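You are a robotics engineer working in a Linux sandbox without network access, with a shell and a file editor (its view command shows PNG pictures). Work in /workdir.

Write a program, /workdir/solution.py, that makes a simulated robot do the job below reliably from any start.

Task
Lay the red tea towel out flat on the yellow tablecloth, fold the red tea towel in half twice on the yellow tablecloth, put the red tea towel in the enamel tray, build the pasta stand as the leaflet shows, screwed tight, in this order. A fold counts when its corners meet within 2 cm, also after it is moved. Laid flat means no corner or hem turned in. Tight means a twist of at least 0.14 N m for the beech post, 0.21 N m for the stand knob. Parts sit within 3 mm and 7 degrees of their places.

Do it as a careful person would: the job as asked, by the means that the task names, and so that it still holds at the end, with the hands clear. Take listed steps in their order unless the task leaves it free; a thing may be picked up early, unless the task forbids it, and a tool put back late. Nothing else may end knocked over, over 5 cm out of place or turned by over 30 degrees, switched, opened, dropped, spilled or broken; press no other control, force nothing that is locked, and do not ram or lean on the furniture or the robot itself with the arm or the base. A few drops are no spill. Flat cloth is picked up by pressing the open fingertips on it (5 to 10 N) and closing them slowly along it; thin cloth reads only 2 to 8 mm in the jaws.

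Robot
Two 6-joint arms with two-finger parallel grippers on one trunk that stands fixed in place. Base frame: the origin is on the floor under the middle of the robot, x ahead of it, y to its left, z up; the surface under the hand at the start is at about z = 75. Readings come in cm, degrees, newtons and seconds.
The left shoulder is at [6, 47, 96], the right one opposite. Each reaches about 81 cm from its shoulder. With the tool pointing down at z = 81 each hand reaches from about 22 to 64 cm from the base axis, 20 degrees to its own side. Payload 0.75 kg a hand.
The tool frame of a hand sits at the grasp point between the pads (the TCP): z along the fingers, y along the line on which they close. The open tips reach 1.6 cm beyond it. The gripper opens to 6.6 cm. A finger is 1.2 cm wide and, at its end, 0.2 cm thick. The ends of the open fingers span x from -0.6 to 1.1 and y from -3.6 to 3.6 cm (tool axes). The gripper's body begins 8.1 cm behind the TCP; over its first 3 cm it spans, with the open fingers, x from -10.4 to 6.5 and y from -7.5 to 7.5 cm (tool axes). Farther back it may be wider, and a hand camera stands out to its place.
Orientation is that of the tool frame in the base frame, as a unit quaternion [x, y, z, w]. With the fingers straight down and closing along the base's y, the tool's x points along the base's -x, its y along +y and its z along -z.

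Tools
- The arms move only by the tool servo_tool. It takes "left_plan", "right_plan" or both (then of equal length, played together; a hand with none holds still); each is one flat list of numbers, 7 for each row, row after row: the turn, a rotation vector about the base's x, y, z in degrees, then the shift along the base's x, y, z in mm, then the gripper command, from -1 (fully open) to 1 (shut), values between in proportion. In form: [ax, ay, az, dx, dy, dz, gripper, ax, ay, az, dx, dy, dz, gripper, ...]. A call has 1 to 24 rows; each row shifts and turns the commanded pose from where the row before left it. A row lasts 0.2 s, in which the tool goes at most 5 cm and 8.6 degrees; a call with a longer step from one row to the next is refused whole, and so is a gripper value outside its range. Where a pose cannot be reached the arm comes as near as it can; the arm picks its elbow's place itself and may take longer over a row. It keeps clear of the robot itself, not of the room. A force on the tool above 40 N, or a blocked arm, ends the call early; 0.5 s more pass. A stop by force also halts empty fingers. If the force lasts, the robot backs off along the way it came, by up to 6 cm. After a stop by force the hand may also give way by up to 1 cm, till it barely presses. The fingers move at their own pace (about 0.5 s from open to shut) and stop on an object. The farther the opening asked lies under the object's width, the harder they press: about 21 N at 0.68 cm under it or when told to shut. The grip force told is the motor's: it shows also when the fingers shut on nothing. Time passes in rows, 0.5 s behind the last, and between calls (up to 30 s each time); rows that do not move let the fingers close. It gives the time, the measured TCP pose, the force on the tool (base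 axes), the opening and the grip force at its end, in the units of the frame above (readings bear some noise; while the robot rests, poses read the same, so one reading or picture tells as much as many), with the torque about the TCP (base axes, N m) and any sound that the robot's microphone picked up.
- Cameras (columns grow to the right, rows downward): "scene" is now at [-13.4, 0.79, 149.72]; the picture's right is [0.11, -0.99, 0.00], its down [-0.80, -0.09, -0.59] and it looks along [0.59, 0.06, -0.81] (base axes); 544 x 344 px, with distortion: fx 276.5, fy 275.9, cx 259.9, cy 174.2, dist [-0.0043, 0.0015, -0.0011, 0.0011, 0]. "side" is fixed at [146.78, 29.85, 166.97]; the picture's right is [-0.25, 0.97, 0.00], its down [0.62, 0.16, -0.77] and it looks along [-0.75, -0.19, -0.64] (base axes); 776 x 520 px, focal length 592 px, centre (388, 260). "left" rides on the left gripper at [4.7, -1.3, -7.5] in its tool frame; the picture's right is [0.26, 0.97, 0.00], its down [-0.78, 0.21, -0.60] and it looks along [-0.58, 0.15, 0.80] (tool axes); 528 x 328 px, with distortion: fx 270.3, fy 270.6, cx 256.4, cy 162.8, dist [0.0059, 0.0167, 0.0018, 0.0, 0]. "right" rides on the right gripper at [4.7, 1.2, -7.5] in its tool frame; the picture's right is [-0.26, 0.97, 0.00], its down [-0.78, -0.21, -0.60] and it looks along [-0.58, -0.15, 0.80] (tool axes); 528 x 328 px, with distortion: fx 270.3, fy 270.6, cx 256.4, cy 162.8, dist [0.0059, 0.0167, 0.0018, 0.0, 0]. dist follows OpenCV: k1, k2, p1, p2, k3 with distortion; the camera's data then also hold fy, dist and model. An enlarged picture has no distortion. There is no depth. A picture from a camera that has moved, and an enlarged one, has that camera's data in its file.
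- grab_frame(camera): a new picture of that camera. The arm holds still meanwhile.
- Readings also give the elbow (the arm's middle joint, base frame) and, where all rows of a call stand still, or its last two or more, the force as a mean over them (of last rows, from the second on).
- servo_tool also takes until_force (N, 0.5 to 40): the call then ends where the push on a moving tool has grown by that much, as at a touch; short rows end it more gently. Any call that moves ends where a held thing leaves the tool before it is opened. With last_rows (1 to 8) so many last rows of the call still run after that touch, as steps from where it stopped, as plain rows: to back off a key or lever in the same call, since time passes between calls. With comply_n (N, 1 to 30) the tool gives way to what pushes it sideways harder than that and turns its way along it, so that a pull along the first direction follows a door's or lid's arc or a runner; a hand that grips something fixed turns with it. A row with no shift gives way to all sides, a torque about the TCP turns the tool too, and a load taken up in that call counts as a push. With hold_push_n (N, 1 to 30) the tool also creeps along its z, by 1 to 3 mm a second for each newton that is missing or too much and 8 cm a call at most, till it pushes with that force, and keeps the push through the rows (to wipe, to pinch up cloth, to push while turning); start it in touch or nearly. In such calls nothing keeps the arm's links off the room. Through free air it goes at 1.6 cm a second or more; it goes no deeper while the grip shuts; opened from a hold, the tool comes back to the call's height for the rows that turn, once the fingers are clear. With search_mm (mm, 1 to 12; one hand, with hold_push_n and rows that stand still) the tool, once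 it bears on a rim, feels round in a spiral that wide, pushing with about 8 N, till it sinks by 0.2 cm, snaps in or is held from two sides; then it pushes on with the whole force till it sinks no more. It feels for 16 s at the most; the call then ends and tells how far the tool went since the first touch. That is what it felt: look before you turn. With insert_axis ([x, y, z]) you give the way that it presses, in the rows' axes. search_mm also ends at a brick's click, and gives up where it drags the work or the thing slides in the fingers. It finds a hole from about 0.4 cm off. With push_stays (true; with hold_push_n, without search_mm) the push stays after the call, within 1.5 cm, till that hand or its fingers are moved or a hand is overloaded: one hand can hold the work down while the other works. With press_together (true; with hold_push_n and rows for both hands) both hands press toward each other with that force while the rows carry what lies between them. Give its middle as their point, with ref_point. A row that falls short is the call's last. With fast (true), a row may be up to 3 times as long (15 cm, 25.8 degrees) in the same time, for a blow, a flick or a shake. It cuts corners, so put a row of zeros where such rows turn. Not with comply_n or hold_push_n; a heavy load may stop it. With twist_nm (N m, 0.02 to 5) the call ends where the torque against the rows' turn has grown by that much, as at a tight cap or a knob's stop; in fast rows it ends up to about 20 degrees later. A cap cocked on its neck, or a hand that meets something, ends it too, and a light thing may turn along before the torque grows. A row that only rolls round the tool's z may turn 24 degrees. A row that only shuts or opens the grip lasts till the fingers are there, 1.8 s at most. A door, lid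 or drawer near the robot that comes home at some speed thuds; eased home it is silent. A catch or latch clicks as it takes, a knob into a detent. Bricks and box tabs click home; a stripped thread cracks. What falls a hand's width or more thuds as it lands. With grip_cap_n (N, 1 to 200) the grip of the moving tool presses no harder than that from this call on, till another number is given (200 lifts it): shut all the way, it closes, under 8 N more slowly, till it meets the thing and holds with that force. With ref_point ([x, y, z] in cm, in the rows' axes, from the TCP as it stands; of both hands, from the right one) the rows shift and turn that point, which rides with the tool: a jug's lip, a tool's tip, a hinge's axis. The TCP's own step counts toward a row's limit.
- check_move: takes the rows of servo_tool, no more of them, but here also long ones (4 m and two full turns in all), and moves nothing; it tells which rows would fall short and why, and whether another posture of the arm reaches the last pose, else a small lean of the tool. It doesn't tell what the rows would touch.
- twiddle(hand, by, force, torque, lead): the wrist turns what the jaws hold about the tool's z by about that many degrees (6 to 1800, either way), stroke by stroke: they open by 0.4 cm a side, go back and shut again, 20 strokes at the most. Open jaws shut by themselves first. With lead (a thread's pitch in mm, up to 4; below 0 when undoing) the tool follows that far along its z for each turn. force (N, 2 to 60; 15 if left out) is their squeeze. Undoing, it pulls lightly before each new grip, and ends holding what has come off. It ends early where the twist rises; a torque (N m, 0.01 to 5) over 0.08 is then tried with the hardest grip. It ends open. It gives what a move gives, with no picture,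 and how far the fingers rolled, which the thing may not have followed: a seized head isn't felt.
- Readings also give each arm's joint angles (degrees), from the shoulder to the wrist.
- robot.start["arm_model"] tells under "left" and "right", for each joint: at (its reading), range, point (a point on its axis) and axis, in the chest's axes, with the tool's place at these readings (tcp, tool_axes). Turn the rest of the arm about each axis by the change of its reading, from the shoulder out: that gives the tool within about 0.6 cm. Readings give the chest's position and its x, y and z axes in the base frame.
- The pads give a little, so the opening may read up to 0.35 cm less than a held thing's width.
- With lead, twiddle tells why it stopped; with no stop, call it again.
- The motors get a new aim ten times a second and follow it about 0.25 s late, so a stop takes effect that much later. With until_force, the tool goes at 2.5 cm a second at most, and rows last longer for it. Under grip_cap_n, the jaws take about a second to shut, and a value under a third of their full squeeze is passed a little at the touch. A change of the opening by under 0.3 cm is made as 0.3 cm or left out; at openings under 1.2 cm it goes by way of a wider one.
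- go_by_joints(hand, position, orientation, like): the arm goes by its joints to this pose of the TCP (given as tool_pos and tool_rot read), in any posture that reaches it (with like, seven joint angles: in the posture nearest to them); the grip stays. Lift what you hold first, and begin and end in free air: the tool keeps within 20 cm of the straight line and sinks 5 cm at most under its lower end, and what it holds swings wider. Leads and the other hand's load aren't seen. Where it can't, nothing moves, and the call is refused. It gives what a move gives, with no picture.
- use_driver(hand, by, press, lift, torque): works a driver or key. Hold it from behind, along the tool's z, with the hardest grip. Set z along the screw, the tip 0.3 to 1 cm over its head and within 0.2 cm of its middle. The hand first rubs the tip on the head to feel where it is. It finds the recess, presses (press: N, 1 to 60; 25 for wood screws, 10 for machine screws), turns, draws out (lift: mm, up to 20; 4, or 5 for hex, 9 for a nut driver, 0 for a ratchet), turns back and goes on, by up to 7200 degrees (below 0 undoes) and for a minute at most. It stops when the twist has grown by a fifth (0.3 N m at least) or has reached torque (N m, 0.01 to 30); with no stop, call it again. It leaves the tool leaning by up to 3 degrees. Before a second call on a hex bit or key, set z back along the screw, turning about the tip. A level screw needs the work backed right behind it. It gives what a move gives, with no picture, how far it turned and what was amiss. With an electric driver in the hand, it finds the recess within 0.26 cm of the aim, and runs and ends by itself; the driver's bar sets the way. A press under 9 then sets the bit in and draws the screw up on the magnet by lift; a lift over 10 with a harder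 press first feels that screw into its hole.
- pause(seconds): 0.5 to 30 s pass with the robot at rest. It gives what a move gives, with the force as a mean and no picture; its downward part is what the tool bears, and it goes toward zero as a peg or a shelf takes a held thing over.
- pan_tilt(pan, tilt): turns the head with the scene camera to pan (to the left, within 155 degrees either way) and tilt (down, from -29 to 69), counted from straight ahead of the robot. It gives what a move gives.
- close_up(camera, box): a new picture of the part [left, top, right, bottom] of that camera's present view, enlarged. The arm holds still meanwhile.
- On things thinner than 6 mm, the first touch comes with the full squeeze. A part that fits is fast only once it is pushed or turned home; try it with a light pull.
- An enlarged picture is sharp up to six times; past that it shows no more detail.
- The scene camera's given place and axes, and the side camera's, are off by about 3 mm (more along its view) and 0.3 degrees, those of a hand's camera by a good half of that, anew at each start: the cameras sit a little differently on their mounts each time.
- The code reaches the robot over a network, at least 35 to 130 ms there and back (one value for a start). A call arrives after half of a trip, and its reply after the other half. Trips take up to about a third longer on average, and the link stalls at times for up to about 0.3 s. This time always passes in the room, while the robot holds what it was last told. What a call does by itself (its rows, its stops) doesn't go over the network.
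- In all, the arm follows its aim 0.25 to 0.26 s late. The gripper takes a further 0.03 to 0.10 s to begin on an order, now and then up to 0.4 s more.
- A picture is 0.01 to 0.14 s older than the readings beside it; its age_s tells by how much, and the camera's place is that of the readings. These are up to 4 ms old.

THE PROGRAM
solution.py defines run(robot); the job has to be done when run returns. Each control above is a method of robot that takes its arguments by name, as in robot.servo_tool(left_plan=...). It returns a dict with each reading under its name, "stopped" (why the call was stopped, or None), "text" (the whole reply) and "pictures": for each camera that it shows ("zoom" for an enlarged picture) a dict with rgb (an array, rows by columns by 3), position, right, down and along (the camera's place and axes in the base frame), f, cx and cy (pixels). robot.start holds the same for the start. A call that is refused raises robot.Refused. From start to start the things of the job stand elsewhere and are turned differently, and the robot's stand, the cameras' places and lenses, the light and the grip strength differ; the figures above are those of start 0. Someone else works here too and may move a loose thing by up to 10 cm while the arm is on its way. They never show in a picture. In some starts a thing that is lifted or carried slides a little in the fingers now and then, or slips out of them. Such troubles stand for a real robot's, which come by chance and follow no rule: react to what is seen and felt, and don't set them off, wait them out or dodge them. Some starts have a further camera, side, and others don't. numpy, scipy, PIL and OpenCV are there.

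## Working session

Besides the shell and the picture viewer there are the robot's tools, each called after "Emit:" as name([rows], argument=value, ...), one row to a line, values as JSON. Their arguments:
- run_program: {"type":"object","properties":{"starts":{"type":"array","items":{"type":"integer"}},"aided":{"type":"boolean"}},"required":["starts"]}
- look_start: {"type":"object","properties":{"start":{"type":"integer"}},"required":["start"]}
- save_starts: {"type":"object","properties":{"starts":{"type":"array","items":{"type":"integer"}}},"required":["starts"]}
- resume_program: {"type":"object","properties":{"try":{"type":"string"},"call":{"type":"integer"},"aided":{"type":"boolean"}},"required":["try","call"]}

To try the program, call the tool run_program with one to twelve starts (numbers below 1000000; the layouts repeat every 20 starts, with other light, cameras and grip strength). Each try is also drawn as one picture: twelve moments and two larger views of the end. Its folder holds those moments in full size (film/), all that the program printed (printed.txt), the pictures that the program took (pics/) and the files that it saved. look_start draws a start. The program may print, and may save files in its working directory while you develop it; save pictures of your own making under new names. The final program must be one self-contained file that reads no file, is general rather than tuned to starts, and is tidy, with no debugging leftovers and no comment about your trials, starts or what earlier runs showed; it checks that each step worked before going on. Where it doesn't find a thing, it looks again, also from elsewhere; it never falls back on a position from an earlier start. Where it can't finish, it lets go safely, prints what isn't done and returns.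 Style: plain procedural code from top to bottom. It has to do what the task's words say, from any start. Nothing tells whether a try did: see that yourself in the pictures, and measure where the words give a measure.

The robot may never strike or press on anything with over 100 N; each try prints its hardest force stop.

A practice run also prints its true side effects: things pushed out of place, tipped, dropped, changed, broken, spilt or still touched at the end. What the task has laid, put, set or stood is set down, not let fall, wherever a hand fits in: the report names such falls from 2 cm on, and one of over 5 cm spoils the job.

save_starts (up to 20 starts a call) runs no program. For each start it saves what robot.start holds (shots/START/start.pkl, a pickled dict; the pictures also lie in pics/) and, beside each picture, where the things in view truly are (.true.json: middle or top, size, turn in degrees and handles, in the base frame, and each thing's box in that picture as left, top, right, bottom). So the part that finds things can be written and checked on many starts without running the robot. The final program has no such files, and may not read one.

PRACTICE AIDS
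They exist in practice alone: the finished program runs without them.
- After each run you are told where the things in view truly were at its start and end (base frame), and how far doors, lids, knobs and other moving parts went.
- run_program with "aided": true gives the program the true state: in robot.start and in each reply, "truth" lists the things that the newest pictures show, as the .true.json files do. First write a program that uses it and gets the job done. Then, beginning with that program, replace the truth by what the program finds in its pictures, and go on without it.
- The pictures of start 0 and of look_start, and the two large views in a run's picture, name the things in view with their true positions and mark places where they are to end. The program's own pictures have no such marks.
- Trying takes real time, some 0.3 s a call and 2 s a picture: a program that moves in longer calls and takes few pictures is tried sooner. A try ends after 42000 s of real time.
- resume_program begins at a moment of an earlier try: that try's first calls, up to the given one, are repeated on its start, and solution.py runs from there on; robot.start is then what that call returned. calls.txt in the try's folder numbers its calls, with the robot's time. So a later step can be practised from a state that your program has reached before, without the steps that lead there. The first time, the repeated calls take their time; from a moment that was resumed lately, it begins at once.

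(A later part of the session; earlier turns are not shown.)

View /workdir/start0/pics/000_side.png

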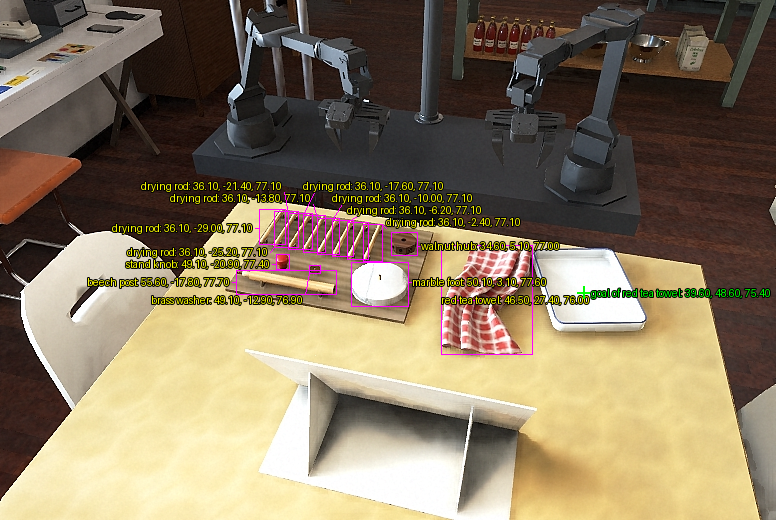

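```bash
cd /workdir
cat lg.sh; for s in 120 122 124 125 126 127 129 140 141; do echo "== $s"; grep "checkpoint\|AGAIN\|FAILED\|stopped" runs/148_start$s/log.txt | awk '/checkpoint foot/{f=1} f' | sed 's/checkpoint //; s/ [0-9]*\]/]/' | cut -c1-60 | tr '\n' ' '; echo; done
```

```text
#!/bin/sh
r=${3:-$(ls -d runs/* | tail -1)}; date +%H:%M; echo $r; sed -e 's/  */ /g' -e "s/'foot_top_z'/z/" -e "s/'yaw': //" -e "s/'tilt': /t/" -e 's/true [a-z]* /T/' -e 's/stopped: servo_tool stopped in/STOP/' -e 's/; the commanded.*//' -e 's/\[ /[/g' -e 's/ \]/]/g' -e 's/^\[\([0-9]*\)#\([0-9]*\) [0-9]*\]/\1#\2/' $r/log.txt | grep -v "${1:-zzzz}" | cut -c1-${2:-170}; grep -A12 Traceback $r/printed.txt | tail -5
== 120
[506#293] foot [567#340] post [632#384]   stopped: servo_tool stopped in row 10 (left hand [642#392]   stopped: servo_tool stopped in row 11 (left hand [642#392] tight [675#420] hub [735#469] washer [795#510] knob [902#580]   stopped: servo_tool stopped in row 4 (left hand) [921#590]   stopped: servo_tool stopped in row 24 (left hand [921#590] screwed [962#629] rod0 [1004#667] rod6 [1047#706] rod4 [1091#746] rod2 [1134#787] rod1 [1147#798]   stopped: servo_tool stopped in row 5 (left hand [1189#839] rod7 [1234#879] rod5 [1278#919] rod3 
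== 122
[632#383] foot [744#507] post [806#549]   stopped: servo_tool stopped in row 9 (left hand) [816#559]   stopped: servo_tool stopped in row 4 (left hand) [816#559] tight [854#592] hub [907#631] washer [963#670] knob [1068#735]   stopped: servo_tool stopped in row 3 (left hand [1094#753]   stopped: servo_tool stopped in row 2 (left hand [1106#763]   stopped: servo_tool stopped in row 5 (left hand [1106#763] screwed [1144#799] rod0 [1188#840] rod6 [1231#880] rod4 [1274#920] rod2 [1316#960] rod1 [1360#999] rod7 [1395#1029] AGAIN a rod does not go into the hub [1410#1047] rod5 [1453#1086] rod3 
== 124
[659#389] foot [713#430] post [777#473]   stopped: servo_tool stopped in row 11 (left hand [790#483]   stopped: servo_tool stopped in row 13 (left hand [790#483] tight [843#541] hub [898#582] washer [953#619] knob [1058#690]   stopped: servo_tool stopped in row 5 (left hand [1084#708]   stopped: servo_tool stopped in row 2 (left hand [1097#717]   stopped: servo_tool stopped in row 12 (left han [1097#717] screwed [1118#734]   stopped: servo_tool stopped in row 6 (right han [1118#734] AGAIN an arm was stopped on its way [1146#762] AGAIN a rod does not go into the hub [1162#781] rod0 [1201#815] AGAIN a rod does not go into the hub [1217#835] rod6 [1264#877] rod4 [1307#915] rod2 [1343#947] AGAIN a rod does not go into the hub [1359#967] rod1 [1402#1006] rod7 [1445#1044] rod5 [1480#1073] AGAIN the fingers miss the rod [1510#1100] AGAIN the fingers miss the rod [1538#1125] AGAIN the fingers miss the rod [1565#1149] AGAIN the fingers miss the rod [1595#1176] AGAIN the fingers miss the rod [1623#1200] FAILED the fingers miss the rod [1623#1200] failed [1624#1201]   stopped: servo_tool stopped in row 2 (left han 
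== 125
[612#340] foot [672#383] post [740#426]   stopped: servo_tool stopped in row 11 (left hand [751#435]   stopped: servo_tool stopped in row 8 (left hand) [751#435] tight [792#469] hub [851#511] washer [864#520] AGAIN the fingers miss the knob [939#574] knob [1045#638]   stopped: servo_tool stopped in row 9 (left hand [1072#656]   stopped: servo_tool stopped in row 2 (left hand [1089#665]   stopped: servo_tool stopped in row 16 (left han [1089#665] screwed [1130#701] rod0 [1174#739] rod6 [1220#777] rod4 [1257#806] AGAIN a rod does not go into the hub [1274#826] rod2 [1317#864] rod1 [1362#902] rod7 [1405#939] rod5 [1449#976] rod3 
== 126
[628#355] foot [681#394] post [746#439]   stopped: servo_tool stopped in row 10 (left hand [762#449]   stopped: servo_tool stopped in row 21 (left hand [762#449] tight [797#478] hub [853#521] washer [910#562] knob [1015#627]   stopped: servo_tool stopped in row 3 (left hand [1042#644]   stopped: servo_tool stopped in row 2 (left hand [1070#662]   stopped: servo_tool stopped in row 2 (left hand [1098#680]   stopped: servo_tool stopped in row 2 (left hand [1109#688]   stopped: servo_tool stopped in row 12 (left han [1109#688] screwed [1145#722] rod0 [1189#763] rod6 [1233#803] rod4 [1261#824] AGAIN the rod is not seen in the right hand [1263#826] AGAIN the rod is not seen in the right hand [1264#828] AGAIN the rod is not seen in the right hand [1266#830] AGAIN the rod is not seen in the right hand [1267#832] AGAIN the rod is not seen in the right hand [1269#834] FAILED the rod is not seen in the right hand [1269#834] failed [1270#835]   stopped: servo_tool stopped in row 2 (left hand [1283#838]   stopped: servo_tool stopped in row 6 (right han 
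== 127
[738#435] foot [808#494] post [868#534]   stopped: servo_tool stopped in row 10 (left hand [878#542]   stopped: servo_tool stopped in row 10 (left hand [878#542] tight [911#569] hub [953#596] AGAIN the fingers miss the washer [990#625] washer [1048#665] knob [1155#728]   stopped: servo_tool stopped in row 4 (left hand [1184#748]   stopped: servo_tool stopped in row 2 (left hand [1202#758]   stopped: servo_tool stopped in row 24 (left han [1202#758] screwed [1217#771] AGAIN the rod is not where it was [1224#780] AGAIN the rod is not where it was [1232#789] AGAIN the rod is not where it was [1238#798] AGAIN the rod is not where it was [1246#807] AGAIN the rod is not where it was [1253#816] FAILED the rod is not where it was [1253#816] failed [1254#817]   stopped: servo_tool stopped in row 2 (left hand 
== 129
[534#301] foot [587#338] post [666#391]   stopped: servo_tool stopped in row 3 (left hand) [678#401]   stopped: servo_tool stopped in row 7 (left hand) [678#401] tight [729#451] hub [786#492] washer [843#529] knob [949#594]   stopped: servo_tool stopped in row 3 (left hand) [964#604]   stopped: servo_tool stopped in row 17 (left hand [964#604] screwed [1005#641] rod0 [1054#684] rod6 [1092#716] AGAIN a rod does not go into the hub [1107#735] rod4 [1154#777] rod2 [1200#818] rod1 [1246#859] rod7 [1294#901] rod5 [1340#941] rod3 
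== 140
[716#398] foot [791#461] post [855#501]   stopped: servo_tool stopped in row 10 (left hand [866#509]   stopped: servo_tool stopped in row 12 (left hand [866#509] tight [926#566] hub [988#610] AGAIN the washer is not seated [1009#666] AGAIN the washer is not found [1026#722] AGAIN the washer is not found [1042#772] FAILED the washer is not found [1042#772] failed 
== 141
[485#277] foot [540#316] post [610#360]   stopped: servo_tool stopped in row 10 (left hand [625#370]   stopped: servo_tool stopped in row 15 (left hand [625#370] tight [704#457] AGAIN the hub does not go on [755#522] AGAIN the hub does not go on [768#537] AGAIN the hub is not seen at the stand [772#542] FAILED the hub is not seen at the stand [772#542] failed [779#543]   stopped: servo_tool stopped in row 4 (left hand) 
```

```bash
cd /workdir && cat > lr.sh <<'E'
#!/bin/sh
# lr.sh RUN_startK from to [exclude] [width]
./lg.sh "${4:-zzzz}" ${5:-170} runs/$1 | awk -F'[# ]' -v a=$2 -v b=$3 '$2+0>=a && $2+0<=b' | sed 's/^[0-9]*#//'
E
chmod +x lr.sh; ./lr.sh 148_start124 717 782 'stand \|roll -\|bear' 190; echo ....; ./lr.sh 148_start124 1044 1101 'stand \|roll -\|bear' 190
```

```text
717 STOP row 12 (left hand): the torque grew by the amount asked
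717 roll 36 13.08 [0.1, 0.14, -0.15] [2.1 -1.7 4.] [41.67 20.2 102.99] [0.8 0.96 0.] 2.81
717 Tknob [42.2 20.05 101.3] {177.0, t0, z: [99.8, 102.9]}
717 checkpoint screwed
727 see_rods [-1. -0. -1. -0. -0. -0. -1. -0.85] [1.5 1. 0.2 -0.6 1.1 1.2 1.6 0.7]
729 spot rod 6 [35.36 -1.62 77.1] [-0.65 0.44 -0.] [-0. 0. 0.8] 0.9
733 take rod 6 [0.02 -0.03 -0.06] [0.06 0.31 -0.11] [-1.88 -4.74 2.41] 0.86
734 STOP row 6 (right hand): the held thing left the tool
734 AGAIN an arm was stopped on its way
743 see_rods [-1. -0. -1. -0. -0. -0. -1. -0.85] [-0.6 1.55 0.2 -0.6 1.1 0.9 1.55 0.65]
745 spot rod 3 [35.81 -5.45 77.1] [-0.21 0.43 -0.] [0. -0. 0.83] 0.85
751 take rod 3 [-0.45 0.22 -0.3] [0.15 -0.75 0.02] [-3.76 1. 15.53] 0.86
753 held rod 3 [-7.68 -13.47 21.49] by [-0.11 -0.07 -0.31] at [-1.91 -0.07 3.27] axis [-0.72 -0. 0.69] tilt 93.53 0.83
756 held rod 3 [-6.68 -10.19 23.24] by [0.03 0.03 -0.11] at [-1.88 -0.04 3.16] axis [-0.73 0. 0.69] tilt 89.37 0.8
756 feed -1.99 0.07 0.02 0.66 -7.58 0.0
757 feed -1.58 0.14 0.11 1.05 -6.46 0.0
758 feed -1.27 -0.21 0.04 0.56 -6.58 0.0
759 feed -0.93 -0.11 -0.05 0.55 -6.7 0.0
760 feed -0.61 0.19 -0.06 0.35 -7.24 0.01
761 feed -0.32 0.25 -0.13 0.24 -7.69 0.0
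762 AGAIN a rod does not go into the hub
764 held rod 3 [-7.85 -12.36 23.55] by [-0.02 -0.05 0.06] at [-1.9 -0.09 3.22] axis [-0.72 -0. 0.69] tilt 90.44 0.75
767 held rod 3 [-6.83 -9.83 23.26] by [-0.09 0.02 0.07] at [-1.99 -0.07 3.3] axis [-0.72 0. 0.69] tilt 89.79 0.78
767 feed -1.77 0.43 -0.02 0.53 -6.13 0.0
768 feed -1.5 -0.03 -0.02 0.54 -6.36 0.0
769 feed -1.07 -0.07 -0.04 0.46 -7.8 0.0
770 feed -0.68 -0.08 0.06 0.4 -7.53 0.0
771 feed -0.34 -0.06 0.04 0.36 -6.34 0.0
772 feed -0.04 -0.06 -0.12 0.24 -7.45 0.0
773 feed 0.35 0.02 0.0 0.42 -7.08 0.0
774 feed 1.07 -0.02 -0.02 0.47 -7.99 0.0
775 feed 1.38 0.01 -0.05 0.48 -7.8 -0.0
776 feed 1.67 -0.01 -0.06 0.41 -7.94 -0.0
777 feed 1.83 0.01 -0.06 0.31 -15.9 0.14
781 see_rods [1. -0. -1. -0. -0. -0. -1. -0.77] [0.1 -0.6 0.1 -0.6 1.05 1. 1.65 0.95]
781 rods -123:1.60/92
781 checkpoint rod0
....
1044 see_rods [-0. 0.91 1. -1. 1. 0.62 1. 1.] [-0.6 0.05 -0.05 0.05 1.2 0.05 0.1 -0.2]
1044 rods 18:1.57/92 -73:1.63/92 -163:1.63/92 107:1.63/92 63:1.57/92 -28:1.61/92 -118:1.70/92
1044 checkpoint rod5
1053 lifted left [42. 20.3 101.5] t-0.18 o2.83 F[0.5 -0.1 -9.9] right [33.4 3.9 102.1] t0.98 o3.46 F[3.4 5.2 0.2]
1056 lowered left [42.4 20. 101.1] t0.34 o2.83 F[-2.3 1.2 8.8] right [33.4 3.9 102.1] t0.98 o3.46 F[3.6 6.2 -0.4]
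1057 see_rods [1. 1. 1. -1. 1. 1. -0. 0.45] [0.1 -0.05 1.35 0.4 0.15 -0.15 -0.6 -0.05]
1063 spot rod [32.62 -3.24 76.4] [-0.05 -0.03 -0.7] [-0. 0. 0.13] 0.64
1071 take rod [0.12 -0.37 -6.39] [-0.92 -1.28 -0.29] [-0.59 -3.16 2.21] 0.0
1073 AGAIN the fingers miss the rod
1083 see_rods [1. 1. 1. -1. 1. 1. -0. 0.48] [0. -0.25 -0.2 -0.3 0.15 0. -0.6 0.]
1090 spot rod [32.63 -3.25 76.4] [-0.04 -0.04 -0.7] [-0. 0. 0.15] 0.77
1098 take rod [-0.05 -0.35 -6.31] [-1.2 -1.31 -0.2] [-1.2 -3.59 2.13] 0.0
1100 AGAIN the fingers miss the rod
```

```bash
cd /workdir && ./lr.sh 148_start126 803 840 'stand \|roll -\|bear' 170; echo ....127; ./lr.sh 148_start127 569 625 'stand \|roll -\|bear' 170;  ./lr.sh 148_start127 758 817 'stand \|roll -\|bear' 170; echo ...125; ./lr.sh 148_start125 511 545 'stand \|roll -\|bear' 170; ls runs/148_start126 | grep -v "^pic_\|^cp_"
```

```text
803 see_rods [0.18 -0. -1. 0.54 1. -1. 1. -0.] [0.05 0. -0.6 1.3 -0.05 0.3 -0.1 -0.6]
803 rods 62:1.56/92 -29:1.65/92 -118:1.70/92
803 checkpoint rod4
813 lifted left [41.9 19.9 101.5] t0.52 o2.86 F[-7.3 5.7 -13.] right [33.8 4.1 102.5] t1.37 o3.48 F[4.1 7.9 -0.1]
816 lowered left [42.1 19.9 101.3] t0.28 o2.86 F[1.2 -1.9 1.9] right [33.8 4.1 102.5] t1.37 o3.48 F[3.5 6.9 0.6]
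817 see_rods [1. -0.69 -0. -0. 1. -0. 0.95 -0.] [1.3 1.2 0.95 -0.5 -0.3 -0.6 -0.1 0.65]
819 spot rod 0 [36.11 -18.15 77.1] [-0.35 0.24 -0.] [0. -0. 0.53] 1.0
822 take rod 0 [-0.07 0.05 0.07] [0.21 0.16 -0.24] [-2.51 -4.27 3.92] 0.88
824 held rod 0 [-6.83 -12.51 22.27] by [0. -0. -0.] at [-2.19 -0. 3.21] axis [-0.73 -0. 0.68] tilt 91.32 0.0
824 AGAIN the rod is not seen in the right hand
826 held rod 0 [-6.89 -12.88 23.3] by [-0. -0. -0.] at [-2.19 -0. 3.21] axis [-0.73 -0. 0.68] tilt 89.78 0.0
826 AGAIN the rod is not seen in the right hand
828 held rod 0 [-6.89 -12.9 23.33] by [0. -0. -0.] at [-2.19 -0. 3.21] axis [-0.73 0. 0.68] tilt 89.82 0.0
828 AGAIN the rod is not seen in the right hand
830 held rod 0 [-6.89 -13.05 23.18] by [0. -0. -0.] at [-2.19 -0. 3.21] axis [-0.73 -0. 0.68] tilt 90.3 0.0
830 AGAIN the rod is not seen in the right hand
832 held rod 0 [-6.91 -13.04 23.18] by [-0.01 -0. -0.] at [-2.2 -0. 3.21] axis [-0.73 -0. 0.68] tilt 90.25 0.0
832 AGAIN the rod is not seen in the right hand
834 held rod 0 [-6.96 -12.91 23.36] by [-0. -0. -0.] at [-2.19 -0. 3.21] axis [-0.73 -0. 0.68] tilt 89.87 0.0
834 FAILED the rod is not seen in the right hand
834 checkpoint failed
835 STOP row 2 (left hand): the force on the tool changed by as much as was asked
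838 STOP row 6 (right hand): the force on the tool changed by as much as was asked
....127
569 seated hub [0. 0.04 0.06] 0.89 0.97
569 checkpoint hub
571 spot washer [49. -12.76 76.7] [-0.09 0.21 -0.] [-0. 0. -0.] 0.96
577 take washer [0.38 0.03 0.24] [-0.83 0.53 0.2] [-3.85 -2.97 1.64] 2.42
580 down [0.04 -0.07 0.26] [1.5 1.2 5.5]
581 down [0.07 -0.02 0.25] [2.6 2.1 9.6]
587 spot washer [34.66 4.96 75.9] [-0.06 -0.02 -0.] [-0. -0. -0.] 0.85
594 take washer [0.05 0.07 -0.02] [-0.2 -0.33 0.05] [-0.03 1.86 8.92] 0.0
596 AGAIN the fingers miss the washer
604 spot washer [43.08 5.94 75.9] [0.59 0.03 -0.8] [0. -0. -0.] 0.86
608 take washer [-0.03 -0.06 -0.05] [0.17 -0.01 0.05] [-2.05 2.49 5.97] 2.47
613 held washer [0.07 -0.55 27.8] by [-0.23 0.02 0.04] at [0. 0.02 1.63] axis [-0. 0. -1.] tilt 0.85 0.94
617 held washer [0.02 0.02 26.35] by [0.09 0.01 0.01] at [0.09 0.02 1.64] axis [-0. -0. -1.] tilt 0.18 0.92
618 down left [40.9 19.5 100.2] t-0.07 o2.46 F[4.8 -4. 2.3] right [33.9 6.1 99.2] t0.19 o6.6 F[-2.5 -6.5 0.2]
621 held washer [0.01 0.06 25.18] by [-0. 0.02 0.01] at [0.09 0.04 1.65] axis [-0. -0. -1.] tilt 0.11 0.9
621 Twasher [41.4 20.05 100.4] {-19.0, t1, z: [100.2, 100.6]}
622 home left [40.9 19.5 99.5] t-0.26 o2.47 F[3.4 -3.4 12.] right [33.9 6.1 99.2] t0.20 o6.6 F[-2.3 -6.7 0.6]
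625 seated washer [0.02 -0.05 0.02] 0.96 0.84
625 checkpoint washer
758 STOP row 24 (left hand): the torque grew by the amount asked
758 roll 36 34.2 [0.04, 0.02, -0.14] [1.8 -1.1 6.3] [40.53 19.05 102.62] [1.24 1.2 0.] 2.8
758 Tknob [40.9 19.75 101.4] {-176.0, t0, z: [99.8, 102.9]}
758 checkpoint screwed
769 see_rods [-1. -0. -1. -0. -0. -0. -1. -1.] [-0.4 -0.55 -0.05 -0.6 0.85 -0.6 1.6 1.05]
771 spot rod 7 [35.9 -3.09 77.1] [-0.17 -0.54 -0.] [0. 0. -1.67] 0.47
771 AGAIN the rod is not where it was
778 see_rods [-0. -0. -1. -0. -0. -0. -1. -1.] [-0.4 0.05 -0.05 -0.6 0.9 -0.45 1.4 1.]
780 spot rod 3 [36.06 -6.85 77.1] [0.04 -0.5 -0.] [0. 0. -1.69] 0.44
780 AGAIN the rod is not where it was
787 see_rods [-1. -0. -1. -0. -0. -0. -1. -1.] [-0.15 -0.6 0.05 -0.6 0.95 -0.55 1.6 1.55]
789 spot rod 1 [35.96 -10.68 77.1] [-0.11 -0.54 -0.] [0. 0. -1.51] 0.44
789 AGAIN the rod is not where it was
796 see_rods [-0. -0. -1. -0. -0. -0. -1. -1.] [-0.35 1.1 0. -0.6 0.9 -0.55 1.6 1.65]
798 spot rod 2 [35.87 -14.44 77.1] [-0.17 -0.51 0.] [0. 0. -1.45] 0.57
798 AGAIN the rod is not where it was
805 see_rods [-0. -0. -1. -0. -0. -0. -1. -1.] [-0.35 -0.6 0. -0.6 0.95 -0.6 1.6 1.55]
807 spot rod 0 [35.74 -18.19 77.1] [-0.29 -0.48 0.] [-0. -0. -1.37] 0.45
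807 AGAIN the rod is not where it was
814 see_rods [-1. -0. -1. -0. -0. -0. -1. -1.] [-0.25 0.8 0. -0.6 0.8 -0.6 1.65 1.3]
816 spot rod 5 [36.06 -22.03 77.1] [0.02 -0.52 -0.] [0. 0. -1.72] 0.47
816 FAILED the rod is not where it was
816 checkpoint failed
817 STOP row 2 (left hand): the force on the tool changed by as much as was asked
...125
511 seated washer [-0.02 0.04 -0.05] 0.95 0.9
511 checkpoint washer
513 spot knob [49.19 -20.13 75.9] [-0.07 0.09 -0.] [-0. 0. 0.] 0.96
518 take knob [-0.02 0. 0.02] [0.39 0.38 0.14] [-4.63 -2.82 0.65] 0.0
520 AGAIN the fingers miss the knob
526 spot knob [56.65 -19.25 75.9] [-0.11 -0.07 -0.] [-0. 0. 0.] 0.94
532 take knob [-0. -0. 0.08] [-0.01 0.01 0.29] [-3.08 -2.1 0.96] 2.87
535 down [-0.01 -0.12 0.13] [0.5 0.8 5.5]
536 down [0.03 -0.01 0.12] [2.1 3.1 13.5]
542 spot knob [34.8 5.77 75.9] [0.06 -0. -0.] [0. -0. 0.] 0.97
545 take knob [-0.01 0.1 0.01] [-0.18 -0.29 -0.07] [1.19 -1.14 6.] 2.78
calls.txt
film
film.png
log.txt
moves.pkl
pics
printed.txt
solution.py
```

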